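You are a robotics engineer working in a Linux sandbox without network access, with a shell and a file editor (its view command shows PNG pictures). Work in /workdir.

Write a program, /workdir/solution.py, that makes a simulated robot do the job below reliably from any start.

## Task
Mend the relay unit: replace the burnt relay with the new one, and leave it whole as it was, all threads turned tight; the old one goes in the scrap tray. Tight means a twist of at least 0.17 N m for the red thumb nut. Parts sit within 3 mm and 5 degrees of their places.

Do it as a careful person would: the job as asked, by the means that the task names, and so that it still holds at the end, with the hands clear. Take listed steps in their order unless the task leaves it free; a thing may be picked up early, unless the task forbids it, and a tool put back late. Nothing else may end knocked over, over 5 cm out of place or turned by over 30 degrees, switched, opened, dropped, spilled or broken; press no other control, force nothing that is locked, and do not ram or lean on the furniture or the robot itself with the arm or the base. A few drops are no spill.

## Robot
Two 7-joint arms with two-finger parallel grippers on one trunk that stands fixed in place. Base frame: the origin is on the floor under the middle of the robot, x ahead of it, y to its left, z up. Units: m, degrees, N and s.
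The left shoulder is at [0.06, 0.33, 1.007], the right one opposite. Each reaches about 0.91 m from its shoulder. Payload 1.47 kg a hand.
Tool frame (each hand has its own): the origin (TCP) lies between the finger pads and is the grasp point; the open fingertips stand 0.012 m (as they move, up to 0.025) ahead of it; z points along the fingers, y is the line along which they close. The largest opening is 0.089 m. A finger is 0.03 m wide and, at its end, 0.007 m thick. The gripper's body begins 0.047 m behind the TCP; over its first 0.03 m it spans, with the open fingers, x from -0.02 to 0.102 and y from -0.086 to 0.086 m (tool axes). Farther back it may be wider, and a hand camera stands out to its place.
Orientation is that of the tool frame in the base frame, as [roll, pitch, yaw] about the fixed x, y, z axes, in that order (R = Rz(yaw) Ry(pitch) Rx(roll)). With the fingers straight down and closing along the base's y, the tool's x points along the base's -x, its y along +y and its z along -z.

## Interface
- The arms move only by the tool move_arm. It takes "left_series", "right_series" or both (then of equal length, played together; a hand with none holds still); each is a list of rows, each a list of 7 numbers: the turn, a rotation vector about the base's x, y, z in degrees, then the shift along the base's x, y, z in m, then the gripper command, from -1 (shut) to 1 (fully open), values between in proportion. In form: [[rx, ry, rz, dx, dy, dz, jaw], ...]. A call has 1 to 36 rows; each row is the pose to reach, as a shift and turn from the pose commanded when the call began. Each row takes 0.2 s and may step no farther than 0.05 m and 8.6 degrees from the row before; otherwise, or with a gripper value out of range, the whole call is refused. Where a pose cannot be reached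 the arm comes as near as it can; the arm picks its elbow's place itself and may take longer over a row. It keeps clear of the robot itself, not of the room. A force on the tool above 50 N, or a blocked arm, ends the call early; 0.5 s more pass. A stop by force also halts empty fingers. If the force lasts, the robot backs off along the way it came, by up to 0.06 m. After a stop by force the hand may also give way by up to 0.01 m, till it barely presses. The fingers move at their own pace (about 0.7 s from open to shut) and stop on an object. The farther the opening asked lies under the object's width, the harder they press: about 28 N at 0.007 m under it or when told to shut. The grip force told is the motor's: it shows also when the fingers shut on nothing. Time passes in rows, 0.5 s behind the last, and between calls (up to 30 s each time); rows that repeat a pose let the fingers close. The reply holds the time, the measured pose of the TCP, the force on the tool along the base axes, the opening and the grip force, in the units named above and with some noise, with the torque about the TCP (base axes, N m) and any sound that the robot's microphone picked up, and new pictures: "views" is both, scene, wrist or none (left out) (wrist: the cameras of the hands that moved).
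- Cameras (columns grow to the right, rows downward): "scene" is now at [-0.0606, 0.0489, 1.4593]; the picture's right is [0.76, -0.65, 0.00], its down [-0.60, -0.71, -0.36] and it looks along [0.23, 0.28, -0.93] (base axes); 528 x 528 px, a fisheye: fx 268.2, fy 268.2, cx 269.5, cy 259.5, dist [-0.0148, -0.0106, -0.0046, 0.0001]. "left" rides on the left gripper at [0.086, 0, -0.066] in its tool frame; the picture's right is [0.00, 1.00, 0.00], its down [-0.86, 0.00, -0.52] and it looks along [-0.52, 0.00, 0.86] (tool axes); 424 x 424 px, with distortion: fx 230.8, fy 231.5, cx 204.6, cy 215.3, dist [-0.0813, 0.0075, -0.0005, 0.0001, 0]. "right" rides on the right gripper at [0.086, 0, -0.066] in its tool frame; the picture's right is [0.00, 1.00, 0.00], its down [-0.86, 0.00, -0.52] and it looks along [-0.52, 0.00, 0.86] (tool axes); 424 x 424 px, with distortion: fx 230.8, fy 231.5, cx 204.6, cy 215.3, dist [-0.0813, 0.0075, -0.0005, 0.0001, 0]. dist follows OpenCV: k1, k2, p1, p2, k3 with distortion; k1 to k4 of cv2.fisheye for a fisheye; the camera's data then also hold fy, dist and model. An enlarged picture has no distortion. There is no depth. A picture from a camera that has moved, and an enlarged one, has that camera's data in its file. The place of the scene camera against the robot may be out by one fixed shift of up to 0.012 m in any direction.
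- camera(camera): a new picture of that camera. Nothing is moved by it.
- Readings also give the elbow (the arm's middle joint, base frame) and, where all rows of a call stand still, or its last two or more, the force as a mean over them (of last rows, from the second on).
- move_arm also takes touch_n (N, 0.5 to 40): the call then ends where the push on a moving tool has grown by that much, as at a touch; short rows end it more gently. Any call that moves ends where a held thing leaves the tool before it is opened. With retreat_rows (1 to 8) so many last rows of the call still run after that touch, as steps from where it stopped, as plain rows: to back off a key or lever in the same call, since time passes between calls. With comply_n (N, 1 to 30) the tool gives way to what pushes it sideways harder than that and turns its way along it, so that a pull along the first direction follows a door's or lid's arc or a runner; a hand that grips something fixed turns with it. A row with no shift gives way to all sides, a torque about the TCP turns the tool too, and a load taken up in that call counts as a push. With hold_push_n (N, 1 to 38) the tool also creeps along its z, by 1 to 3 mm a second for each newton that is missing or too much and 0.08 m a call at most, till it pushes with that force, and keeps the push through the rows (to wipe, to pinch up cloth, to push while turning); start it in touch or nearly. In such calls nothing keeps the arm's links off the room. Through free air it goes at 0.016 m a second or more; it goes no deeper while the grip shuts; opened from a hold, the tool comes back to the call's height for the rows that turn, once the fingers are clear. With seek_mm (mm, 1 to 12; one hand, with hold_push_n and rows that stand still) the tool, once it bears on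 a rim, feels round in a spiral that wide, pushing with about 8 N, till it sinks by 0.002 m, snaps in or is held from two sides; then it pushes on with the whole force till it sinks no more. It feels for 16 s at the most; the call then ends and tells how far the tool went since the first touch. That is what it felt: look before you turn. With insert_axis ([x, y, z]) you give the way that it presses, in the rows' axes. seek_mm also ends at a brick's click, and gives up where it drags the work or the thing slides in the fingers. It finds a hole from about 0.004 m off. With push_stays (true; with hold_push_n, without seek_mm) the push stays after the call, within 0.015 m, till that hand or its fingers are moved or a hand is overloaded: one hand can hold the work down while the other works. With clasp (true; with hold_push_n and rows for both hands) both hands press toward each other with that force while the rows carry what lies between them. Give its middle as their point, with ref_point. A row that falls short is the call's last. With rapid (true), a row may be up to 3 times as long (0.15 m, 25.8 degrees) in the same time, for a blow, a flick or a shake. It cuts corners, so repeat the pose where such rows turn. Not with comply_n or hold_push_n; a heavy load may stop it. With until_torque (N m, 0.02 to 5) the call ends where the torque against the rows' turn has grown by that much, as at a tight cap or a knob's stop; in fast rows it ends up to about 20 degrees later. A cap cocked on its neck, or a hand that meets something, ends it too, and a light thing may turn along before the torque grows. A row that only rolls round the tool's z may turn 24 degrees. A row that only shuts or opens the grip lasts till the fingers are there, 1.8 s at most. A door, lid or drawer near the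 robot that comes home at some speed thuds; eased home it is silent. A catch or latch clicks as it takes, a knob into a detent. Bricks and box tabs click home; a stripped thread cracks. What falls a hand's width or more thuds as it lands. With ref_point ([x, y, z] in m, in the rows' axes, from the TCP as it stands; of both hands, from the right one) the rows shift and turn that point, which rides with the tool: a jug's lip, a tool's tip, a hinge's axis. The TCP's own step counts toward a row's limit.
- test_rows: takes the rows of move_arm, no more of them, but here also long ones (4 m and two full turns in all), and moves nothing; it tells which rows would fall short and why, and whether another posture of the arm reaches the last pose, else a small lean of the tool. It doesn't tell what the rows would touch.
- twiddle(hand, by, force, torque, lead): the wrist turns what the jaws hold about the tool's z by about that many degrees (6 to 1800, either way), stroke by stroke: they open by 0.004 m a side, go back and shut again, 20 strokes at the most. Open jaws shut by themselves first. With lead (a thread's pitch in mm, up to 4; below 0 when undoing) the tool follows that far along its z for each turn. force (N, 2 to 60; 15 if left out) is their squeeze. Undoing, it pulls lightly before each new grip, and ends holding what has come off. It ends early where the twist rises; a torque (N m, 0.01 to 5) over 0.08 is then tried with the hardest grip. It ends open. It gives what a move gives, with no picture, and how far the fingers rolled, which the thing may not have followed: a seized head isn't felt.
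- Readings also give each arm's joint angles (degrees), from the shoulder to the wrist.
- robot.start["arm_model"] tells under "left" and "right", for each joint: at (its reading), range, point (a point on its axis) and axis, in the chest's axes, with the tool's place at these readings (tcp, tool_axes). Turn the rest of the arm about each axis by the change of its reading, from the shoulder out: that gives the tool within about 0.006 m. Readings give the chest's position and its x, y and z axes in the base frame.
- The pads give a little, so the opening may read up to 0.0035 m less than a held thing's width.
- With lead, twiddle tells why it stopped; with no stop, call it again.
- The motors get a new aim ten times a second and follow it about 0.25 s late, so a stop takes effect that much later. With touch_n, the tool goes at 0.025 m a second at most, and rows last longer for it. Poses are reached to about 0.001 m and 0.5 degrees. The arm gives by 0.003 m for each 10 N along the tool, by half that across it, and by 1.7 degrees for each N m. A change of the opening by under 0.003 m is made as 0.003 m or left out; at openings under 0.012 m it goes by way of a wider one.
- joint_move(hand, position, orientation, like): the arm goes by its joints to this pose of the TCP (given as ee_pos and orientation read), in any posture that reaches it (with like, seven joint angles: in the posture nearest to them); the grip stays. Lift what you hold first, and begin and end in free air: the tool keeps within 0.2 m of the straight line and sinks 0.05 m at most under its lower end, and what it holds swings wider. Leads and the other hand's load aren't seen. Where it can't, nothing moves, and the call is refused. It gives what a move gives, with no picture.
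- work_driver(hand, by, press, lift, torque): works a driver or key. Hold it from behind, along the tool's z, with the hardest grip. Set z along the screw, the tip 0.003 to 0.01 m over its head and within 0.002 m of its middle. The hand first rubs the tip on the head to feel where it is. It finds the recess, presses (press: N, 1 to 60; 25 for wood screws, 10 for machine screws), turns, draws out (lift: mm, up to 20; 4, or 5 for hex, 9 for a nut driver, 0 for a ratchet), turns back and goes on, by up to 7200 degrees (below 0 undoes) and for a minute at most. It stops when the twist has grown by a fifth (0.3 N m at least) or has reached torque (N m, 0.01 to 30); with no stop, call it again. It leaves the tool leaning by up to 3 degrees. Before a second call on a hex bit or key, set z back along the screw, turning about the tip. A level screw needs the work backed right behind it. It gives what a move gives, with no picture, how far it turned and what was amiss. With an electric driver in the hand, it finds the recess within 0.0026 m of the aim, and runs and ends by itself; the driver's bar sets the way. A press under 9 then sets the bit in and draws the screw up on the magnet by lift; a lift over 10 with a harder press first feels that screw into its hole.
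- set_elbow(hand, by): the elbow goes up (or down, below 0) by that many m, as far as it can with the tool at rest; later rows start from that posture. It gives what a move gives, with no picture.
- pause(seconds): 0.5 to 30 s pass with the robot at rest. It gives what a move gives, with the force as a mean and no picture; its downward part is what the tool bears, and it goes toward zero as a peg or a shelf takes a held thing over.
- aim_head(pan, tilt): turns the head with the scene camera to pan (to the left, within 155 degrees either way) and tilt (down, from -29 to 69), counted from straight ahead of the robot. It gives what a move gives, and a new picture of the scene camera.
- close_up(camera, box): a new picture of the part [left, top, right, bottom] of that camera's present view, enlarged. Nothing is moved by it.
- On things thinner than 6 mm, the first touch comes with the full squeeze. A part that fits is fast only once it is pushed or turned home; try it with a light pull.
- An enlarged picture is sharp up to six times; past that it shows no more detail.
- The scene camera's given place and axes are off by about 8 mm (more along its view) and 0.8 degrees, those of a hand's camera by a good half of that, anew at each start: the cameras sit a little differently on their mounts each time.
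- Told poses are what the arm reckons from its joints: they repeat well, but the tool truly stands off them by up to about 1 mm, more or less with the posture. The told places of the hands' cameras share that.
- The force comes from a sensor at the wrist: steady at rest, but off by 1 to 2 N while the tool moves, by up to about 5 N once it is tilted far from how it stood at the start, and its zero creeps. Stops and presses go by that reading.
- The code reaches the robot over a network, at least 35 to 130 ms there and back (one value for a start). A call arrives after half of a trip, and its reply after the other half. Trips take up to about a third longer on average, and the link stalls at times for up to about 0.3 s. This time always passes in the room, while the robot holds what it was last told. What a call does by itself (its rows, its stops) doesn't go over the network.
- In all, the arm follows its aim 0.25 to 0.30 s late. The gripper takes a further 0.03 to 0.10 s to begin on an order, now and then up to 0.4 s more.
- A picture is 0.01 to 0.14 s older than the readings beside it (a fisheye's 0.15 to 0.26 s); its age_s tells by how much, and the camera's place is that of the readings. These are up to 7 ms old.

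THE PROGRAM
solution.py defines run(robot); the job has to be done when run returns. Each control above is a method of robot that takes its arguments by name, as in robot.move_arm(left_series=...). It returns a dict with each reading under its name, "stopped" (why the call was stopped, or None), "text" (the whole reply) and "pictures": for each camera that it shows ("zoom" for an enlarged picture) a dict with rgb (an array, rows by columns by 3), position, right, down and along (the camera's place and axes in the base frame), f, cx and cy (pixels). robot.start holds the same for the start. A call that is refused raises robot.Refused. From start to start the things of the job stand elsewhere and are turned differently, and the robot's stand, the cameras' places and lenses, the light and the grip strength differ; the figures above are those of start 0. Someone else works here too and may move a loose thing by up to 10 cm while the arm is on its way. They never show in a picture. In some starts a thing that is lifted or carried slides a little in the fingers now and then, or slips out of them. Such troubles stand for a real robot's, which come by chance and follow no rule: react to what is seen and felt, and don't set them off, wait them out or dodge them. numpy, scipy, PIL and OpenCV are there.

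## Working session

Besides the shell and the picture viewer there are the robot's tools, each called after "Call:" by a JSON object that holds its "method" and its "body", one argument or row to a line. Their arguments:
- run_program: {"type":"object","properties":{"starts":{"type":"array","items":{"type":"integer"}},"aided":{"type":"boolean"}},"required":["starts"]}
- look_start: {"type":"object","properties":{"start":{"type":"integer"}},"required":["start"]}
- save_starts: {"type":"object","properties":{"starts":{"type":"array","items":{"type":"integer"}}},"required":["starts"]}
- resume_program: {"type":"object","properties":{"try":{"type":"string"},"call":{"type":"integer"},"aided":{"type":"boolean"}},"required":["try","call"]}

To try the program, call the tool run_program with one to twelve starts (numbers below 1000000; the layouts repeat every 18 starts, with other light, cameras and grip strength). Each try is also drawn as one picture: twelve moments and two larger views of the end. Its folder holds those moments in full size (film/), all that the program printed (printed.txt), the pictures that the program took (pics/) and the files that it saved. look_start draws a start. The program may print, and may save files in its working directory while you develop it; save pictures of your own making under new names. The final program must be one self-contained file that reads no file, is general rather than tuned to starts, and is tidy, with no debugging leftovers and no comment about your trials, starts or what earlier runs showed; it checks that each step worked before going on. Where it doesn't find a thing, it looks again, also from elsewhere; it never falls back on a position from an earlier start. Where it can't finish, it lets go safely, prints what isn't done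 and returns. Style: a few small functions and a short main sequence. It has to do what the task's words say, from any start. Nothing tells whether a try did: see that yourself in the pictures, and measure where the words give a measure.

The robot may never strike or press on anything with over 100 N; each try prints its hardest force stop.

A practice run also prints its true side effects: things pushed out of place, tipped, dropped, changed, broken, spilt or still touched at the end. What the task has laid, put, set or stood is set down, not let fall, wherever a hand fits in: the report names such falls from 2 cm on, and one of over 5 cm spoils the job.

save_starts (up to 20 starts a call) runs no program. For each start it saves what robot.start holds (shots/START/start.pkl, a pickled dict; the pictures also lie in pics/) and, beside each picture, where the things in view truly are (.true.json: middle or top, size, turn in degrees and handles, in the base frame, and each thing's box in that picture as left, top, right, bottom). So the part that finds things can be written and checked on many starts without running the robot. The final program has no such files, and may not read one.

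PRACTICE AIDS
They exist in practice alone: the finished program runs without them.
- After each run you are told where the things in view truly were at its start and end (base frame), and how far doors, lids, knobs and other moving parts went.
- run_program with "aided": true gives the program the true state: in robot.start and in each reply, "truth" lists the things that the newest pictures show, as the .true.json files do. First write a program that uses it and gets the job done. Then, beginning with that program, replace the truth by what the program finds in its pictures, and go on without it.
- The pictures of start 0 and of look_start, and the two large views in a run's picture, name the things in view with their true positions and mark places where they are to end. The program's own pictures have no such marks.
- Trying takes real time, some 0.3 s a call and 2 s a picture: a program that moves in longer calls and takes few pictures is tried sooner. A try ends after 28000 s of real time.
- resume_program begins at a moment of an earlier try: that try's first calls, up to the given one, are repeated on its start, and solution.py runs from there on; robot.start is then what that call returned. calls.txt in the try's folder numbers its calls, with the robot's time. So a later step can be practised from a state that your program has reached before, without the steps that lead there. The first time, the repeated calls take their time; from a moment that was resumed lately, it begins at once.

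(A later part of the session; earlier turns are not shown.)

```bash
cd /workdir; cat dev/src/a_see.py dev/src/b_arm.py
```

```text
"""Mend the relay unit: nuts off, cover off, swap the relay, cover on, nuts tight.

Places are in metres in the base frame, angles in degrees. A hand's attitude is (yaw, tilt, roll):
at (0, 0, 0) its fingers point down and close along y, and its camera is on the robot's side.
"""
import itertools
from collections import namedtuple

import cv2
import numpy as np
from scipy import ndimage, optimize
from scipy.spatial import ConvexHull
from scipy.spatial.transform import Rotation

X, Y, Z = np.eye(3)
BENCH = 0.74                # rough height of the bench; the true one is found by touch
BENCH_COLOUR = np.array([80, 135, 132])
STUD_SPACING = 0.134
SOCKET_SPACING = 0.042
NUT_LEVEL = 0.074           # heights over the bench on the whole unit: the parts' middles, and their tops
COVER_LEVEL, COVER_TOP = 0.0435, 0.067
RELAY_LEVEL, RELAY_TOP = 0.0475, 0.06
THREAD_LENGTH = 0.005
PITCH_MM = 0.8
TIGHT = 0.25                # N m
WIDEST = 0.0889
FINGERTIP = 0.0245          # ahead of the TCP when shut
WORK_YAW = 90               # the fingers close across the unit
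NUT_YAW = 75
NUT_RUN = 225               # tightening farther at one go winds the wrist up and swings the elbow toward the wall
TIP_YAW, TIP_TILT = 255, 65     # the attitude in which the hand leaves a thing that it has stood up
NEAREST_HIGH = 0.48         # a high left hand nearer than this brings the elbow back toward the wall
LOOKOUTS = [(-0.12, 0.05, 0.35, 0), (0, -0.08, 0.28, 60), (0.02, 0.15, 0.28, 110)]      # from the unit, and yaw

Pose = namedtuple('Pose', 'pos rot')
Grasp = namedtuple('Grasp', 'arm offset attitude opening')


class Trouble(Exception):
    """A step went wrong; another try may put it right."""


# ---------------------------------------------------------------- shapes

def turn(yaw, tilt=0, roll=0):
    return Rotation.from_euler('ZYX', [yaw, tilt, roll], degrees=True)


def heading(vector):
    return np.degrees(np.arctan2(vector[1], vector[0]))


def wrapped(angle):
    return (angle + 180) % 360 - 180


def tipped(pose):
    """The angle between a thing's top and straight up."""
    return np.degrees(np.arccos(np.clip(pose.rot.apply(Z)[2], -1, 1)))


def yaw_of(pose):
    """The heading of a thing's x axis; if it lies tipped, that of its top."""
    return heading(pose.rot.apply(Z if 20 < tipped(pose) < 160 else X))


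def apart(a, b):
    return np.linalg.norm((a - b)[:2])


def at_height(point, z):
    return np.array([point[0], point[1], z])


def placed(points, pose):
    return pose.rot.apply(points) + pose.pos


def local(points, pose):
    return pose.rot.inv().apply(points - pose.pos)


def box(length, width, low, high):
    return np.array(list(itertools.product((-length / 2, length / 2), (-width / 2, width / 2), (low, high))))


def cylinder(radius, low, high):
    return np.array([[radius * np.cos(a), radius * np.sin(a), z]
                     for a in np.linspace(0, 2 * np.pi, 20, endpoint=False) for z in (low, high)])


def grown(corners, margin):
    return (corners[:, None] + cylinder(margin, 0, 0)[::4]).reshape(-1, 3)


def filled(corners, spacing=0.006):
    """A grid of points that fills the box round the corners."""
    axes = [np.linspace(a, b, int(np.ceil((b - a) / spacing)) + 1) for a, b in zip(corners.min(0), corners.max(0))]
    return np.array(list(itertools.product(*axes)))


class Kind:
    """A kind of thing, in its own frame: z is up when it is fitted, and the fingers close along y.

    corners: its convex coloured part; foot: the colour and points of what stands out under that;
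    body: the corners of all of it; rests: the ways it can lie, as (tilt, roll, height of its middle);
    grip: how far over its middle the TCP holds it; lines: the directions along which it is well held.
    """

    def __init__(self, name, colour, corners, rests, grip=0, lines=(Y,), body=None, foot=None):
        self.name, self.colour, self.corners, self.rests, self.grip = name, colour, corners, rests, grip
        self.lines, self.foot = np.array(lines), foot
        self.body = corners if body is None else body
        self.width, self.radius = np.ptp(self.body[:, 1]), np.linalg.norm(self.body, axis=1).max()
        self.hull = ConvexHull(corners)
        self.coloured = (self.hull.equations[:, 2] > -0.9) | (foot is None or foot[0] == colour)

    def outline(self, view, pose):
        """The edges round the coloured faces in view: pixels of start, end and the inner side, and their weights.

        A face that is seen nearly edge on counts only in part.
        """
        eye = local(view.eye, pose)
        shown = np.clip(self.hull.equations @ np.append(eye, 1) / (0.1 * np.linalg.norm(eye)), 0, 1) * self.coloured
        steps = shown[:, None] - shown[self.hull.neighbors]
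        face, corner = np.nonzero(steps > 1e-6)
        pixels = view.project(placed(self.corners, pose))
        start, end, inner = (pixels[self.hull.simplices[face, (corner + k) % 3]] for k in (1, 2, 0))
        return start, end, inner, steps[face, corner] * np.linalg.norm(end - start, axis=1)

    def askew(self, direction):
        """How badly it is held along a direction, in degrees; by its two ends counts as 20."""
        along_lines, along_z = np.degrees(np.arccos(np.clip([np.abs(self.lines @ direction).max(), abs(direction[2])], 0, 1)))
        return min(along_lines, along_z + 20)


def relay(name, colour):
    return Kind(name, colour, box(0.0274, 0.0274, -0.0112, 0.0124), [(0, 0, 0.0245), (90, 0, 0.014), (180, 0, 0.0125)],
                0.0175, (X, Y), box(0.028, 0.028, -0.0245, 0.0125),
                ('yellow', filled(box(0.014, 0.014, -0.023, -0.015), 0.003)))


NEW, BURNT = relay('new relay', 'orange'), relay('burnt relay', 'sooty')
KEY_BAR = filled(box(0.01, 0.002, 0.0125, 0.0125), 0.001) - 0.0087 * Y
NUT_HEAD = cylinder(0.0121, -0.002, 0.007)
NUT = Kind('nut', 'red', NUT_HEAD, [(0, 0, 0.007), (35, 0, 0.009), (90, 0, 0.012), (180, 0, 0.007)], 0.0215,
           [turn(yaw).apply(X) for yaw in range(0, 180, 5)], np.vstack([NUT_HEAD, cylinder(0.006, -0.007, -0.007)]),
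           ('red', cylinder(0.0045, -0.006, -0.004)))
COVER = Kind('cover', 'clear', box(0.156, 0.052, 0.0225, 0.0235), [(0, 0, 0.0235)], 0.0245,
             body=box(0.156, 0.052, -0.0235, 0.0235))
TRAY = Kind('tray', 'yellow', box(0.107, 0.087, -0.011, 0.011), [(0, 0, 0.011)])


# ---------------------------------------------------------------- seeing

def tint_of(rgb):
    return 2 * (rgb[..., 0] + 1.0) / (rgb[..., 1] + 2.0 + rgb[..., 2])


def white_balance(rgb):
    """The gains that give the bench in a wide picture its true colour."""
    teal = rgb[..., 0] < 0.8 * rgb[..., 1:].min(axis=2)
    return BENCH_COLOUR / np.median(rgb[teal], axis=0) if teal.mean() > 0.05 else 1


def colour_masks(rgb):
    """Images from 0 to 1. The clear cover shows only by making the teal bench less teal."""
    rgb = cv2.GaussianBlur(rgb.astype(np.float32), (0, 0), 0.9)
    hue, saturation, value = np.moveaxis(cv2.cvtColor(rgb, cv2.COLOR_RGB2HSV), 2, 0)
    hue = (hue + 90) % 360 - 90
    tint, warmth = tint_of(rgb) - tint_of(BENCH_COLOUR), rgb[..., 0] - rgb[..., 2]
    masks = {'red': (hue > -25) & (hue < 13) & (saturation > 0.35) & (warmth > 15),
             'orange': (hue > 14) & (hue < 41) & (saturation > 0.3),
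             'vivid': (hue > 14) & (hue < 39) & (saturation > 0.45) & (warmth > 60),
             'yellow': (hue > 39) & (hue < 80) & (saturation > 0.35),
             'sooty': ndimage.binary_fill_holes((hue > 5) & (hue < 39) & (warmth > 5) & (warmth < 60) & (value < 125)),
             'teal': (hue > 140) & (hue < 215) & (tint < 0.06),
             'pale': (tint > 0.2) & (saturation < 0.3) & (value > 75),
             'film': (tint > 0.06) & (tint < 0.24) & (value > 50),
             'clear': np.clip((tint + 0.02) / 0.17, 0, 1),
             'bright': value / 255}
    return {name: mask.astype(np.float32) for name, mask in masks.items()}


def sample(image, pixels, outside='nearest'):
    return ndimage.map_coordinates(image, [pixels[..., 1], pixels[..., 0]], order=1, mode=outside)


def opened(mask, span):
    return cv2.morphologyEx(np.uint8(mask > 0.5), cv2.MORPH_OPEN, np.ones((span, span))) > 0


def paint(image, pixels, value):
    return cv2.fillConvexPoly(image, cv2.convexHull(np.int32(np.round(pixels))), float(value))


class View:
    """A picture's camera, corrected by the measured error of its mount, and the picture's colour masks."""

    def __init__(self, picture, mount, masks=None):
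        self.picture, self.masks = picture, masks
        told = np.array([picture['right'], picture['down'], picture['along']])
        self.axes = Rotation.from_rotvec(mount[:3]).as_matrix() @ told
        self.eye = picture['position'] + mount[3:] @ told
        self.focal = picture['f']
        self.centre = np.array([picture['cx'], picture['cy']])

    def project(self, points):
        seen = (points - self.eye) @ self.axes.T
        return self.centre + self.focal * seen[..., :2] / np.maximum(seen[..., 2:], 0.01)

    def onto(self, pixels, z):
        rays = (pixels - self.centre) / self.focal @ self.axes[:2] + self.axes[2]
        return self.eye + rays * (z - self.eye[2]) / np.minimum(rays[..., 2:], -0.01)

    def behind(self, points, z):
        """The places at a height that lie in line with the points."""
        return self.onto(self.project(points), z)

    def scale(self, point):
        """Pixels per metre at a point."""
        return self.focal / max((point - self.eye) @ self.axes[2], 0.01)

    def read(self, colour, points):
        return sample(self.masks[colour], self.project(points), 'constant')


def outline_match(image, outline, reach):
    """How much more the image holds just inside an outline than just outside it, from -1 to 1."""
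    start, end, inner, weights = outline
    normals = (end - start)[:, ::-1] * [1, -1] / (np.linalg.norm(end - start, axis=1)[:, None] + 1e-9)
    inward = reach * normals * np.sign(np.sum(normals * (inner - start), axis=1))[:, None]
    points = start + (end - start) * np.linspace(0.04, 0.96, 12)[:, None, None]
    inside, outside = sample(image, np.array([points + inward, points - inward]))
    return (inside - outside).mean(axis=0) @ weights / (weights.sum() + 1e-9)


def matcher(kind, views, point, reach):
    """A function that rates a pose near the point by its outline in the views, blurred by reach."""
    pixels = [max(reach * view.scale(point), 1.5) for view in views]
    images = [cv2.GaussianBlur(view.masks[kind.colour], (0, 0), 0.6 * size) for view, size in zip(views, pixels)]
    return lambda pose: np.mean([outline_match(image, kind.outline(view, pose), size)
                                 for view, image, size in zip(views, images, pixels)])


def fit(kind, views, pose, shifts, turns=(), reaches=(0.004, 0.002, 0.001)):
    """Shift and turn a pose along the given axes till the thing's outline lies on the pictures'."""
    shifts, turns = np.reshape(shifts, (-1, 3)), np.reshape(turns, (-1, 3))

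    def moved(step):
        return Pose(pose.pos + step[:len(shifts)] @ shifts,
                    Rotation.from_rotvec(step[len(shifts):] @ turns / kind.radius) * pose.rot)

    for reach in reaches:
        match = matcher(kind, views, pose.pos, reach)
        simplex = reach * np.eye(len(shifts) + len(turns) + 1)[:, 1:]
        best = optimize.minimize(lambda step: -match(moved(step)), simplex[0], method='Nelder-Mead',
                                 options={'initial_simplex': simplex, 'xatol': reach / 30, 'fatol': 1, 'maxfev': 200})
        pose = moved(best.x)
    return pose, -best.fun


def blobs(kind, view, level, allowed=1):
    """Places at that height where the picture has a patch of the kind's colour and about its size."""
    size = np.sort(np.ptp(kind.body, axis=0))
    span = int(np.clip(0.25 * size[0] * view.scale(view.onto(view.centre, level)), 2, 15))
    mask = opened(view.masks[{COVER: 'film', NEW: 'vivid'}.get(kind, kind.colour)] * allowed, span)
    _, _, stats, middles = cv2.connectedComponentsWithStats(np.uint8(mask))
    points = view.onto(middles[1:], level)
    shares = [area / (size[1] * size[2] * view.scale(p) ** 2) for area, p in zip(stats[1:, cv2.CC_STAT_AREA], points)]
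    return [point for point, share in zip(points, shares) if 0.15 < share < 4]


def centred(kind, view, point, pose):
    """The pose, shifted at its height so that its outline lies round the point in the picture."""
    start, end, _, weights = kind.outline(view, pose)
    if weights.sum() == 0:
        return pose
    middle = np.average((start + end) / 2, axis=0, weights=weights)
    return Pose(view.onto(view.project(pose.pos) + view.project(point) - middle, pose.pos[2]), pose.rot)


def over_tray(view, point):
    return view.read('yellow', point + cylinder(0.028, 0, 0)).mean() > 0.5


def foot_bonus(kind, views, pose):
    """A part's body looks alike from several sides; its blades or its collar tell how it lies."""
    if kind.foot is None or over_tray(views[0], pose.pos):
        return 0
    colour, points = kind.foot[0], placed(kind.foot[1], pose)
    return np.mean([0.4 * view.read(colour, points) - 0.2 * view.read('teal', points) for view in views])


def best_pose(kind, views, point, floor=None):
    """The pose of a thing seen at the point, and how well it fits: resting on a floor, or else in any way."""
    reach = np.clip(kind.radius / 8, 0.004, 0.008)
    match, results = matcher(kind, views, point, reach), []
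    for tilt, roll, height in kind.rests:
        pos = point if floor is None else views[0].behind(point, floor + height)
        for side in (0, 90, 180, 270) if tilt % 180 else (0, 90):
            guesses = [centred(kind, views[0], point, Pose(pos, turn(side + yaw, tilt, roll))) for yaw in range(0, 90, 10)]
            freedom = ([X, Y, Z], [X, Y, Z]) if floor is None else ([X, Y], [Z])
            pose, score = fit(kind, views, max(guesses, key=match), *freedom, (reach, 0.002, 0.001))
            results.append((score + foot_bonus(kind, views, pose), score, pose))
    _, score, pose = max(results, key=lambda result: result[0])
    return (keyed(views[0], pose) if kind is NEW and tipped(pose) < 20 else pose), score


def keyed(view, pose):
    """An upright relay's pose, turned by the dark bar on its top that shows which way it plugs in."""
    poses = [Pose(pose.pos, pose.rot * turn(yaw)) for yaw in (0, 90, 180, 270)]
    return min(poses, key=lambda turned: view.read('bright', placed(KEY_BAR, turned)).mean())


# ---------------------------------------------------------------- moving

class Arm:
    """One arm with its hand and camera.

    pose: as measured; pos and attitude: as commanded; load: the kind it holds; held: its pose in the hand.
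    """

    DOWN = Rotation.from_euler('y', 180, degrees=True)

    def __init__(self, robot, side):
        self.robot, self.side = robot, side
        self.sign = 1 if side == 'left' else -1
        self.shoulder = np.array([0.06, 0.33 * self.sign, 1.007])
        self.opening, self.load, self.held = WIDEST, None, None
        self.mount, self.gains = np.zeros(6), white_balance(robot.start['pictures'][side]['rgb'])
        self.note(robot.start)
        self.first_pose, self.first_view = self.pose, View(robot.start['pictures'][side], self.mount)

    def note(self, reply, aim=None):
        """Take in the readings after a call that was to end at the aim; returns why it stopped, or ''."""
        rot = Rotation.from_euler('xyz', reply[self.side + '_orientation'], degrees=True) * self.DOWN
        self.pose, self.gap = Pose(np.array(reply[self.side + '_ee_pos']), rot), reply[self.side + '_finger_gap']
        stopped = reply['stopped'] or ''
        off = 0 if stopped or aim is None else np.linalg.norm(aim.pos - self.pose.pos)
        self.pos, rot = aim if 0 < off < 0.004 else self.pose
        self.attitude = rot.as_euler('ZYX', degrees=True)
        wound = heading(self.pos - self.shoulder) + self.sign * (reply[self.side + '_joint angles'][6] + 180)
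        self.attitude[0] = wound + wrapped(self.attitude[0] - wound)
        if self.load and (self.gap < 0.004 or 'left the tool' in stopped):
            name, self.load = self.load.name, None
            raise Trouble(f'the {name} slipped out of the fingers')
        if off > 0.015:
            raise Trouble(f'the {self.side} arm fell short')
        return stopped

    def play(self, rows, **options):
        """One call through rows of (x, y, z, yaw, tilt, roll)."""
        jaw, back = 2 * min(self.opening / WIDEST, 1) - 1, turn(*self.attitude).inv()
        series = [[*(turn(*row[3:]) * back).as_rotvec(degrees=True), *(row[:3] - self.pos), jaw] for row in rows]
        reply = self.robot.move_arm(**{self.side + '_series': np.array(series).tolist()}, **options)
        return self.note(reply, None if 'hold_push_n' in options else Pose(rows[-1][:3], turn(*rows[-1][3:])))

    def stay(self, rows=1, **options):
        return self.play([np.append(self.pos, self.attitude)] * rows, **options)

    def follow(self, route, step=0.03, **options):
        """Go through waypoints (x, y, z, yaw, tilt, roll) in rows no longer than step; a repeated one is a short halt."""
        route = np.vstack([np.append(self.pos, self.attitude), route])
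        legs = np.diff(route, axis=0)
        costs = np.maximum(np.linalg.norm(legs[:, :3], axis=1) / step, np.abs(legs[:, 3:]).sum(axis=1) / 7.5)
        marks = np.append(0, np.cumsum(np.where(costs > 0, costs, 1)))
        stops = np.linspace(0, marks[-1], int(np.ceil(marks[-1])) + 1)[1:]
        rows = np.transpose([np.interp(stops, marks, column) for column in route.T])
        most = 22 if np.ptp(route[:, 3]) > 160 else 36
        for part in np.array_split(rows, -(-len(rows) // most)):
            stopped = self.play(part, **options)
            if stopped and not options:
                raise Trouble(f'the {self.side} arm was stopped: {stopped}')
            if stopped:
                return stopped
        return ''

    def go(self, pos, attitude=None, **options):
        return self.follow([np.append(pos, self.attitude if attitude is None else attitude)], **options)

    def swing(self, pos, yaw):
        """Go by the joints to a posture with the elbow straight over the arm, away from the walls."""
        if abs(self.gap - self.opening) > 0.003:
            self.stay()
        bearing = self.sign * heading(pos - self.shoulder)
        like = [-bearing, 10, 0, 110, 0, 60, self.sign * yaw - bearing - 180]
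        reply = self.robot.joint_move(hand=self.side, position=pos.tolist(), orientation=[180, 0, yaw - 180],
                                      like=np.array(like).tolist())
        if self.note(reply, Pose(pos, turn(yaw))):
            raise Trouble(f'the {self.side} arm was stopped')

    def feel(self, z, force=2.5, step=0.001):
        """Go straight up or down to that height; true if something stopped the hand before."""
        return bool(self.go(at_height(self.pos, z), step=step, touch_n=force))

    def jaws(self, opening):
        self.opening, self.load = opening, None
        self.stay()

    def grip(self, kind, pose):
        self.jaws(0)
        if self.gap < 0.004:
            raise Trouble(f'the fingers missed the {kind.name}')
        self.load, self.held = kind, Pose(local(pose.pos, self.pose) * [1, 0, 1], self.pose.rot.inv() * pose.rot)

    def release(self):
        self.jaws(self.opening or self.gap + 0.012)
        self.go(self.pos + 0.035 * Z)
        if self.attitude[1] > 25:
            self.go(self.pos + 0.03 * Z, (self.attitude[0], 0, 0))

    def look(self, point=None, size=0.04):
        """An undistorted picture: the whole view, or the part within size of a point."""
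        first = self.first_view
        frame = np.array(first.picture['rgb'].shape[1::-1])
        middle, half = frame / 2, frame.min() / 2
        if point is not None:
            point = placed(local(point, self.pose), self.first_pose)
            off = first.project(point) - first.centre
            off *= 1 + first.picture['dist'][0] * min(off @ off / first.focal ** 2, 2)
            half = np.clip(size * first.scale(point), 36, half)
            middle = np.clip(first.centre + off, half, frame - half)
        corners = np.append(middle - half, middle + half).astype(int).tolist()
        picture = self.robot.close_up(camera=self.side, box=corners)['pictures']['zoom']
        if point is None:
            self.gains = white_balance(picture['rgb'])
        return View(picture, self.mount, colour_masks(self.gains * picture['rgb']))

    def overreach(self, pos, attitude):
        """By how much a pose lies beyond the arm's easy reach."""
        wrist = pos + 0.247 * turn(*attitude).apply(Z) - self.shoulder
        return np.hypot(np.hypot(*wrist[:2]) - 0.076, wrist[2]) - 0.635

    def within_reach(self, pos, attitude=(0, 0, 0)):
        inward = (self.shoulder - pos) * [1, 1, 0]
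        while self.overreach(pos, attitude) > -0.01:
            pos = pos + 0.01 * inward
        return pos

    def wound(self, pos, yaw):
        """The nearest yaw that the wrist can take at that place, within its one turn."""
        stop = heading(pos - self.shoulder)
        return stop + self.sign * np.clip(self.sign * (yaw - stop) % 360, 14, 346)

    def shape(self, opening, loaded=False):
        """Points on the underside of the hand and the wrist, and of the load if asked, from the TCP."""
        slabs = [box(0.032, opening + 0.016, -0.0255, -0.0255), box(0.032, opening + 0.03, -0.008, -0.008),
                 box(0.034, opening + 0.08, 0.02, 0.02), box(0.122, 0.044, 0.047, 0.077) - 0.041 * X,
                 box(0.07, 0.1, 0.07, 0.07), box(0.11, 0.11, 0.11, 0.11) + 0.01 * X, box(0.1, 0.1, 0.2, 0.2)]
        points = [filled(slab) for slab in slabs]
        if loaded and self.load:
            points.append(placed(filled(self.load.body, 0.01), self.held))
        return np.vstack(points)
```

```bash
cd /workdir; cat dev/src/c_site.py
```

```text
class Site:
    """Both arms, the unit and the parts in it, and maps of the bench round it as it was last seen."""

    CELL = 0.0025
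    CARD_SLOPE = 2.6

    def __init__(self, robot):
        self.left, self.right = Arm(robot, 'left'), Arm(robot, 'right')
        self.level, self.socket, self.nut_on = BENCH, None, [True, True]
        self.failed_grasps, self.troubles = [], 0

    def measure(self, studs):
        """Set the unit's pose from the middles of its two tight nuts, the left one first."""
        self.studs = studs
        self.unit = Pose(np.mean(studs, axis=0) - NUT_LEVEL * Z, turn(heading(studs[0] - studs[1]) - 90))
        self.level, self.across = self.unit.pos[2], (yaw_of(self.unit) + WORK_YAW, 0, 0)
        self.relays = [Pose(self.at(0, k * SOCKET_SPACING, RELAY_LEVEL), self.unit.rot) for k in (-1, 0, 1)]
        self.cover = self.cover_seat = Pose(self.at(0, 0, COVER_LEVEL), turn(*self.across))

    def at(self, x, y, z=0):
        return placed([x, y, z], self.unit)

    def cells(self, points):
        return (points - self.corner)[..., 1::-1] / self.CELL

    def unit_boxes(self):
        """The unit without its cover: feet, base, sockets, relays and the two posts."""
        posts = [box(0.024, 0.024, 0, 0.081) + side * STUD_SPACING / 2 * Y for side in (1, -1)]
        boxes = [box(0.024, 0.205, 0, 0.006), box(0.058, 0.17, 0, 0.022), box(0.036, 0.126, 0, 0.035),
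                 box(0.028, 0.112, 0, RELAY_TOP)]
        return [placed(corners, self.unit) for corners in boxes + posts]

    def remap(self, view):
        """Map the bench, the loose things, the leaning card and the wall from a high view."""
        self.view, self.corner = view, self.unit.pos - [0.35, 0.45, 0]
        grid = self.corner + self.CELL * np.moveaxis(np.indices((260, 380, 1)), 0, -1)[:, :, 0]
        teal, tray = view.read('teal', grid) > 0.5, view.read('yellow', grid) > 0.5
        patches, _ = ndimage.label(opened(teal, 10))
        wide = np.argwhere(patches == np.bincount(patches.ravel())[1:].argmax() + 1)
        self.bench = paint(np.zeros(teal.shape), wide[:, ::-1], 1)
        kinds = [teal, view.read('red', grid) > 0.3, ndimage.binary_erosion(tray, iterations=5), tray]
        self.loose = np.select(kinds, [0, 0.015, 0.004, 0.023], 0.045)
        self.forget(np.vstack(self.unit_boxes() + [placed(COVER.body, self.cover_seat)]))
        patches, _ = ndimage.label(opened((view.read('pale', grid) > 0.5) * self.loose * self.bench > 0, 3))
        large = np.bincount(patches.ravel())[patches] * self.CELL ** 2 > 0.003
        card = np.argwhere((patches > 0) & large & np.isin(patches, patches[grid[..., 0] > self.unit.pos[0] + 0.18]))
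        card = paint(0 * self.bench, card[:, ::-1], 1) if len(card) else 0 * self.bench
        self.tall = self.CARD_SLOPE * self.CELL * np.cumsum(np.maximum.accumulate(card), axis=0).clip(0, 42)
        self.bench[self.tall > 0.02] = 0
        self.tall[:, wide[:, 1].max():] = 1
        self.wall = grid[0, wide[:, 1].max(), 1]

    def forget(self, corners):
        """Take a thing off the map of loose things, and with it any slivers."""
        paint(self.loose, self.cells(self.view.behind(grown(corners, 0.011), self.level)), 0)
        self.loose = ndimage.grey_opening(self.loose, 3)

    def searchable(self, view, kind):
        """The pixels of a picture that look at the bench, less the fitted parts that look like that kind."""
        pixels = np.moveaxis(np.indices(view.masks['teal'].shape)[::-1], 0, -1)
        mask = sample(self.bench, self.cells(view.onto(pixels, self.level)), 'constant')
        nuts = [stud + cylinder(0.014, -0.004, 0.012) for stud in itertools.compress(self.studs, self.nut_on)]
        relays = [placed(1.1 * NEW.body, pose) for pose in self.relays]
        cover = [placed(COVER.body, self.cover)] if self.cover else []
        for corners in {NUT: nuts, COVER: self.unit_boxes(), BURNT: relays + cover}.get(kind, relays):
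            paint(mask, view.project(corners), 0)
        return mask

    def heights(self, margin):
        """How high things stand, and within the margin round them."""
        heights = np.maximum(self.loose, self.tall)
        for corners in self.unit_boxes() + ([placed(COVER.body, self.cover)] if self.cover else []):
            heights = np.maximum(heights, paint(0 * heights, self.cells(corners), corners[:, 2].max() - self.level))
        return self.level + ndimage.grey_dilation(heights, 2 * round(margin / self.CELL) + 1)

    def lowest(self, heights, shape, pos, attitude):
        """The lowest height of the TCP over this place at which the shape clears everything."""
        points = turn(*attitude).apply(shape)
        return np.max(sample(heights, self.cells(points + pos)) - points[:, 2])

    def hub(self, arm):
        """A place in free air where the arm changes between high poses and the work."""
        return arm.within_reach(self.at(-0.05, -0.1 * (arm is self.right), 0.16)), WORK_YAW * arm.sign

    def travel(self, arm, pos, attitude, margin=0.01):
        """Go to a pose, or as low over it as is clear. A load is kept low; an empty hand goes high."""
        if arm.pos[2] > self.level + 0.25 and not arm.load:
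            arm.swing(*self.hub(arm))
        start, end = np.append(arm.pos, arm.attitude), np.append(pos, attitude)
        route = np.linspace(start, end, 2 + int(max(apart(start, end) / 0.008, np.abs(end - start)[3:].max() / 5)))
        heights, shape = self.heights(margin), arm.shape(max(arm.gap, arm.opening), loaded=True)
        cautious = np.maximum(heights, self.level + (0.014 if arm.load or len(route) == 2 else 0.085))
        need = [self.lowest(cautious, shape, way[:3], way[3:]) + margin for way in route]
        need = np.maximum(ndimage.maximum_filter1d(need, 3), pos[2] if arm.load else route[:, 2])
        route[:, 2] = np.minimum(np.maximum.accumulate(need), np.maximum.accumulate(need[::-1])[::-1])
        if route[:, 2].max() > self.level + 0.33:
            raise Trouble('the way is blocked')
        end[2] = route[-1, 2] if arm.load else max(pos[2], self.lowest(heights, shape, pos, attitude) + margin)
        arm.follow([route[0], *route, route[-1], end], step=0.016 if arm.load else 0.035)

    def rise(self, arm, pos, yaw):
        """Take an empty hand to a high pose."""
        if arm.pos[2] < self.level + 0.25:
            hub, hub_yaw = self.hub(arm)
            self.travel(arm, hub, (hub_yaw, 0, 0))
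        arm.swing(pos, yaw)

    def rest(self, arm):
        place = (0.42, -0.27) if arm is self.right else (0.54, self.unit.pos[1] + 0.16)
        self.rise(arm, at_height(place, BENCH + 0.35), 20 * arm.sign)

    def free_spot(self, arm, wish, attitude, radius, length=0):
        """The clear place nearest to the wish where the arm can leave a thing, long along its hand's x."""
        heights, shape = self.heights(0.005), arm.shape(0.05)
        room = self.CELL * ndimage.distance_transform_edt((heights < self.level + 0.002) * self.bench)
        along = turn(attitude[0]).apply(np.outer([-0.5, -0.25, 0, 0.25, 0.5], length * X))
        spots = filled(box(0.3, 0.6, 0, 0), 0.01) + self.at(-0.1, 0, 0.035)
        spots = spots[sample(room, self.cells(spots[:, None] + along)).min(axis=1) > radius]
        for spot in sorted(spots, key=lambda spot: apart(spot, self.at(*wish))):
            if (self.lowest(heights, shape, spot, attitude) < spot[2]
                    and self.left.overreach(spot, (0, 0, 0)) < -0.02 and arm.overreach(spot, attitude) < 0):
                return spot
        raise Trouble('there is no free place on the bench')


# ---------------------------------------------------------------- finding

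def find_nuts(site):
    """The two nuts on the unit, the left one first; those printed on the card have no bench round them."""
    arm = site.left
    arm.opening = 0
    for x, y in ((0.49, 0.15), (0.55, 0.05), (0.53, 0.25)):
        site.rise(arm, np.array([x, y, BENCH + 0.35]), 0)
        view, ring = arm.look(), cylinder(0.03, 0, 0)
        reds = [p for p in blobs(NUT, view, BENCH + NUT_LEVEL) if view.read('teal', p + ring).mean() > 0.15]
        for pair in itertools.combinations(reds, 2):
            if abs(apart(*pair) - STUD_SPACING) < 0.012 and view.read('pale', np.mean(pair, axis=0) + ring).mean() < 0.5:
                return sorted(pair, key=lambda p: -p[1]), view
    raise Trouble('the unit is not to be seen')


def sight_nut(arm, stud):
    view = arm.look(stud, 0.03)
    found = [p for p in blobs(NUT, view, stud[2]) if apart(p, stud) < 0.025]
    if not found:
        raise Trouble('a nut on the unit is not to be seen')
    return view.picture, fit(NUT, [view], Pose(found[0], turn(0)), [X, Y, (found[0] - view.eye) / 0.1])[0].pos


def solve_mount(sightings, studs):
    """The camera's mounting error and the nuts' places that agree with all sightings (picture, place, stud)."""
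    def errors(guess):
        nuts = np.column_stack([guess[6:].reshape(2, 2), [studs[0][2]] * 2])
        result = [*guess[:3] / 0.007, *guess[3:6] / 0.005, (apart(*nuts) - STUD_SPACING) / 0.0005]
        for picture, place, index in sightings:
            told, true = View(picture, np.zeros(6)), View(picture, guess[:6])
            result += [*(true.project(nuts[index]) - told.project(place)) / told.focal / 0.0015,
                       np.log(true.scale(nuts[index]) / told.scale(place)) / (0.08 * np.linalg.norm(place - told.eye))]
        return result

    best = optimize.least_squares(errors, np.r_[np.zeros(6), studs[0][:2], studs[1][:2]], x_scale=0.01, loss='soft_l1').x
    return best[:6], [np.append(place, studs[0][2]) for place in best[6:].reshape(2, 2)]


def feel_top(site):
    """Touch the unit with shut fingers, over the socket once that is known; how high over the bench that was."""
    arm, zero = site.left, site.level + FINGERTIP
    arm.opening = 0
    site.travel(arm, at_height((site.socket or site.unit).pos, zero + 0.11), site.across)
    arm.feel(zero + COVER_TOP + 0.016, step=0.003) or arm.feel(zero + RELAY_TOP - 0.008, 2)
    top = arm.pos[2] - zero
    arm.go(arm.pos + 0.02 * Z)
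    return top


def survey(site, lookout=LOOKOUTS[0]):
    """A view of the bench from above; from the first lookout it is also mapped anew."""
    arm = site.left
    arm.opening = 0
    site.rise(arm, arm.within_reach(np.maximum(site.at(*lookout[:3]), [NEAREST_HIGH, 0, 0])), lookout[3])
    view = arm.look()
    if lookout is LOOKOUTS[0]:
        site.remap(view)
    return view


def inspect(site, kind, point):
    """The pose of a thing near the point, from two close views, or None if it isn't there."""
    arm, views, seen = site.left, [], []
    arm.opening = 0.07
    for back in (0, 0.07):
        y = min(point[1] + 0.065 - kind.radius, site.wall - 0.11) - back
        site.travel(arm, arm.within_reach(np.array([point[0], y, site.level + 0.145])), (WORK_YAW, 0, 0))
        view = arm.look(point, 0.045 + kind.radius)
        near = [p for p in blobs(kind, view, point[2], site.searchable(view, kind)) if apart(p, point) < 0.05]
        if near:
            views, seen = views + [view], seen + [min(near, key=lambda p: apart(p, point))]
    if not views:
        return None
    floor = site.level + 0.004 * (kind is not TRAY and over_tray(views[0], seen[0]))
    pose, score = best_pose(kind, views, seen[0], floor)
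    if score < 0.6 and kind.foot and len(views) == 2:
        height = min(site.level + np.arange(0.005, 0.11, 0.002),
                     key=lambda z: apart(views[0].behind(seen[0], z), views[1].behind(seen[1], z)))
        free_pose, free_score = best_pose(kind, views, views[0].behind(seen[0], height))
        if free_score > score + 0.12:
            pose, score = free_pose, free_score
    if score < (0.42 if kind.foot else 0.3):
        return None
    if kind is not TRAY:
        site.forget(placed(kind.body, pose))
    if kind is COVER:
        site.cover = pose
    return pose


def find(site, kind, near=None):
    """The pose of a loose thing of that kind."""
    for lookout in LOOKOUTS:
        view = survey(site, lookout)
        points = blobs(kind, view, site.level + np.ptp(kind.body[:, 2]) / 2, site.searchable(view, kind))
        for point in sorted(points, key=lambda p: apart(p, site.unit.pos if near is None else near))[:3]:
            pose = inspect(site, kind, point)
            if pose:
                return pose
    raise Trouble(f'the {kind.name} is not to be seen')


# ---------------------------------------------------------------- picking and placing

def plan_grasp(site, kind, pose, arms, yaws, tilt=0, shifts=(0,), leans=((0, 0),), most=0.002, wish=WORK_YAW):
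    """The best of these ways to take a thing, or None if the hand would have to stay more than most too high.

    leans: by how much the fingers point away from the shoulder, and toward the wall.
    """
    corners, heights, plans = placed(kind.body, pose), site.heights(0), []
    under = paint(np.zeros(heights.shape), site.cells(grown(corners, 0.004)), 1) > 0
    heights[under] = np.minimum(heights[under], corners[:, 2].min())
    for arm, yaw, lean in itertools.product(arms, yaws, leans):
        yaw = arm.wound(pose.pos, yaw)
        lean = turn(-yaw).apply(lean[0] * turn(heading(pose.pos - arm.shoulder)).apply(X) + lean[1] * Y)
        attitude = (yaw, tilt - lean[0], lean[1])
        hand = turn(*attitude)
        askew = kind.askew(pose.rot.inv().apply(hand.apply(Y)))
        failures = sum(apart(pos, pose.pos) < 0.015 and abs(line @ hand.apply(Y)) > 0.92 for pos, line in site.failed_grasps)
        if askew > 50 or arm.overreach(pose.pos + 0.04 * Z, attitude) > 0:
            continue
        for spare in (0.018, 0.008):
            opening = np.ptp(corners @ hand.apply(Y)) + spare
            shape = arm.shape(opening)
            for shift in shifts if opening < WIDEST else ():
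                offset = hand.apply([shift, 0, kind.grip])
                rise = max(0, site.lowest(heights, shape, pose.pos + offset, attitude) + 0.001 - pose.pos[2] - offset[2])
                cost = (rise / 0.002 + askew / 8 + np.linalg.norm(lean) / 4 + abs(shift) / 0.004 + (spare < 0.01)
                        + (arm is site.right) + 3 * failures + abs(wrapped(arm.sign * yaw - wish)) / 200)
                if rise < most:
                    plans.append((cost, Grasp(arm, offset + min(rise, 0.2 * kind.width) * Z, attitude, opening)))
    return min(plans, key=lambda plan: plan[0], default=(0, None))[1]


def take(site, kind, pose, grasp, lift=0.008):
    """Lower the open fingers round a thing, grip it and draw it straight up."""
    arm, goal = grasp.arm, pose.pos + grasp.offset
    arm.opening = grasp.opening
    site.travel(arm, goal + 0.025 * Z, grasp.attitude)
    site.failed_grasps.append((pose.pos, turn(*grasp.attitude).apply(Y)))
    if arm.feel(goal[2], 4, 0.004) and arm.pos[2] > goal[2] + 0.2 * kind.width:
        raise Trouble(f'the fingers met something over the {kind.name}')
    arm.grip(kind, pose)
    if arm.feel(arm.pos[2] + lift, 30 if kind in (NEW, BURNT) else 8, 0.004):
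        arm.feel(goal[2], 10)
        arm.release()
        raise Trouble(f'the {kind.name} is stuck')
    site.failed_grasps.pop()
    if kind is COVER:
        site.cover = None


def pick(site, kind, pose, grasp):
    """Come over a loose thing, see that it's still there, and take it."""
    arm = grasp.arm
    arm.opening = grasp.opening
    site.travel(arm, pose.pos + grasp.offset + 0.055 * Z, grasp.attitude)
    seen, score = fit(kind, [arm.look(pose.pos, 0.02 + kind.radius)], pose, [X, Y], (), (0.006, 0.003, 0.001))
    if score < 0.15 or apart(seen.pos, pose.pos) > 0.012:
        raise Trouble(f'the {kind.name} is no longer where it was')
    take(site, kind, seen if arm is site.left and score > 0.5 else pose, grasp)


def put(site, arm, place, attitude, check=None):
    """Carry the load over a place, lower it till it bears, and let go."""
    kind, hand = arm.load, turn(*attitude)
    bottom = hand.apply(placed(kind.body, arm.held))[:, 2].min()
    goal = at_height(place - hand.apply(arm.held.pos), site.level - bottom)
    site.travel(arm, goal, attitude)
    if check is not None and arm.look(place, 0.08).read('teal', check).mean() > 0.1:
        raise Trouble(f'the place for the {kind.name} has been moved')
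    arm.feel(goal[2] + 0.009, 4, 0.004) or arm.feel(goal[2] - 0.015)
    if kind is COVER:
        site.cover = Pose(placed(arm.held.pos, arm.pose), arm.pose.rot * arm.held.rot)
    arm.release()


def any_grasp(site, kind, pose, arms):
    """A grasp for a thing that may lie in any way and in a tight place."""
    yaws = yaw_of(pose) + np.arange(0, 360, 15)
    leans = [(0, 0), (10, 0), (20, 0), (0, 15), (0, 30)]
    grasp = plan_grasp(site, kind, pose, arms, yaws, 0, (0, -0.005, 0.005, -0.009, 0.009), leans, most=0.1)
    if grasp is None:
        raise Trouble(f'the {kind.name} is out of reach')
    return grasp


def tipping_spot(site, arm, kind):
    """Where the hand has room to tip a thing, or to turn the cover."""
    if kind is COVER:
        return site.free_spot(arm, (-0.1, 0), site.across, 0.04, 0.12)
    return site.free_spot(arm, (-0.16, -0.05), (TIP_YAW, TIP_TILT, 0), 0.05)


def move_aside(site, kind, pose):
    """Take a thing from wherever it lies to the open bench, and turn it there the way the next grasp needs."""
    grasp = any_grasp(site, kind, pose, [site.left, site.right])
    arm, spot = grasp.arm, tipping_spot(site, site.left, kind)
    yaw = grasp.attitude[0] - yaw_of(pose) + (TIP_YAW + 180 if tipped(pose) > 20 else WORK_YAW)
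    if arm is site.right:
        site.rest(site.left)
    pick(site, kind, pose, grasp)
    put(site, arm, spot, (arm.wound(spot, yaw), *grasp.attitude[1:]))
    if arm is site.right:
        site.rest(arm)


def tip_up(site, kind, pose):
    """Tip a lying thing toward upright by up to a quarter turn; false if it doesn't lie ready for that."""
    spot = tipping_spot(site, site.left, kind)
    if kind is COVER or tipped(pose) < 20 or apart(pose.pos, spot) > 0.08:
        return False
    turns = [180] if tipped(pose) < 160 else range(0, 360, 10 if kind is NUT else 90)
    yaws = [yaw_of(pose) + angle for angle in turns if abs(wrapped(yaw_of(pose) + angle - TIP_YAW)) < 46]
    tilt, shift = (-10, -0.007) if kind is NUT else (-25, 0)
    grasp = plan_grasp(site, kind, pose, [site.left], yaws, tilt, [shift], most=0.006, wish=TIP_YAW)
    if grasp:
        pick(site, kind, pose, grasp)
        put(site, site.left, spot, (TIP_YAW, min(tilt + tipped(pose), TIP_TILT), 0))
    return bool(grasp)


def make_ready(site, kind, near=None, wish=WORK_YAW):
    """Bring a loose thing upright to where the left hand can take it squarely; returns its pose and that grasp.

    wish: the hand's best yaw, counted from the thing's.
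    """
    for _ in range(8):
        pose = find(site, kind, near)
        if tipped(pose) < 5 and pose.pos[2] < site.level + 0.035:
            yaws = yaw_of(pose) + np.arange(0, 360, 20 if kind is NUT else 180)
            grasp = plan_grasp(site, kind, pose, [site.left], yaws, wish=yaw_of(pose) + wish if kind is NEW else WORK_YAW)
            if grasp:
                return pose, grasp
        if not tip_up(site, kind, pose):
            move_aside(site, kind, pose)
    raise Trouble(f'the {kind.name} will not stand up')


def bring(site, kind, seat):
    """Fetch a loose thing and hold it over its seat; returns the TCP's height when it's seated."""
    arm = site.left
    pose, grasp = make_ready(site, kind, seat.pos, WORK_YAW - yaw_of(seat))
    half_turns = round((grasp.attitude[0] - yaw_of(pose)) / 180) if kind is NEW else 0
    attitude = (arm.wound(seat.pos, yaw_of(seat) + 180 * half_turns), 0, 0)
    pick(site, kind, pose, grasp)
    if abs(arm.gap - kind.width) > 0.003:
        raise Trouble(f'the {kind.name} is held askew')
    goal = seat.pos - turn(*attitude).apply(arm.held.pos)
    site.travel(arm, goal, attitude)
    return goal[2]


def seat(arm, height, slack=0.002):
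    """Lower the load till it bears, and feel round for the way down; true if it got within slack of its seat."""
    arm.feel(height + 0.016, 3, 0.004) or arm.feel(height - 0.008)
    aim, before = arm.pos, np.inf
    while height + slack < arm.pos[2] < before - 0.002:
        before = arm.pos[2]
        arm.stay(5, hold_push_n=8, seek_mm=4)
    return arm.pos[2] < height + slack and apart(arm.pos, aim) < 0.009
```

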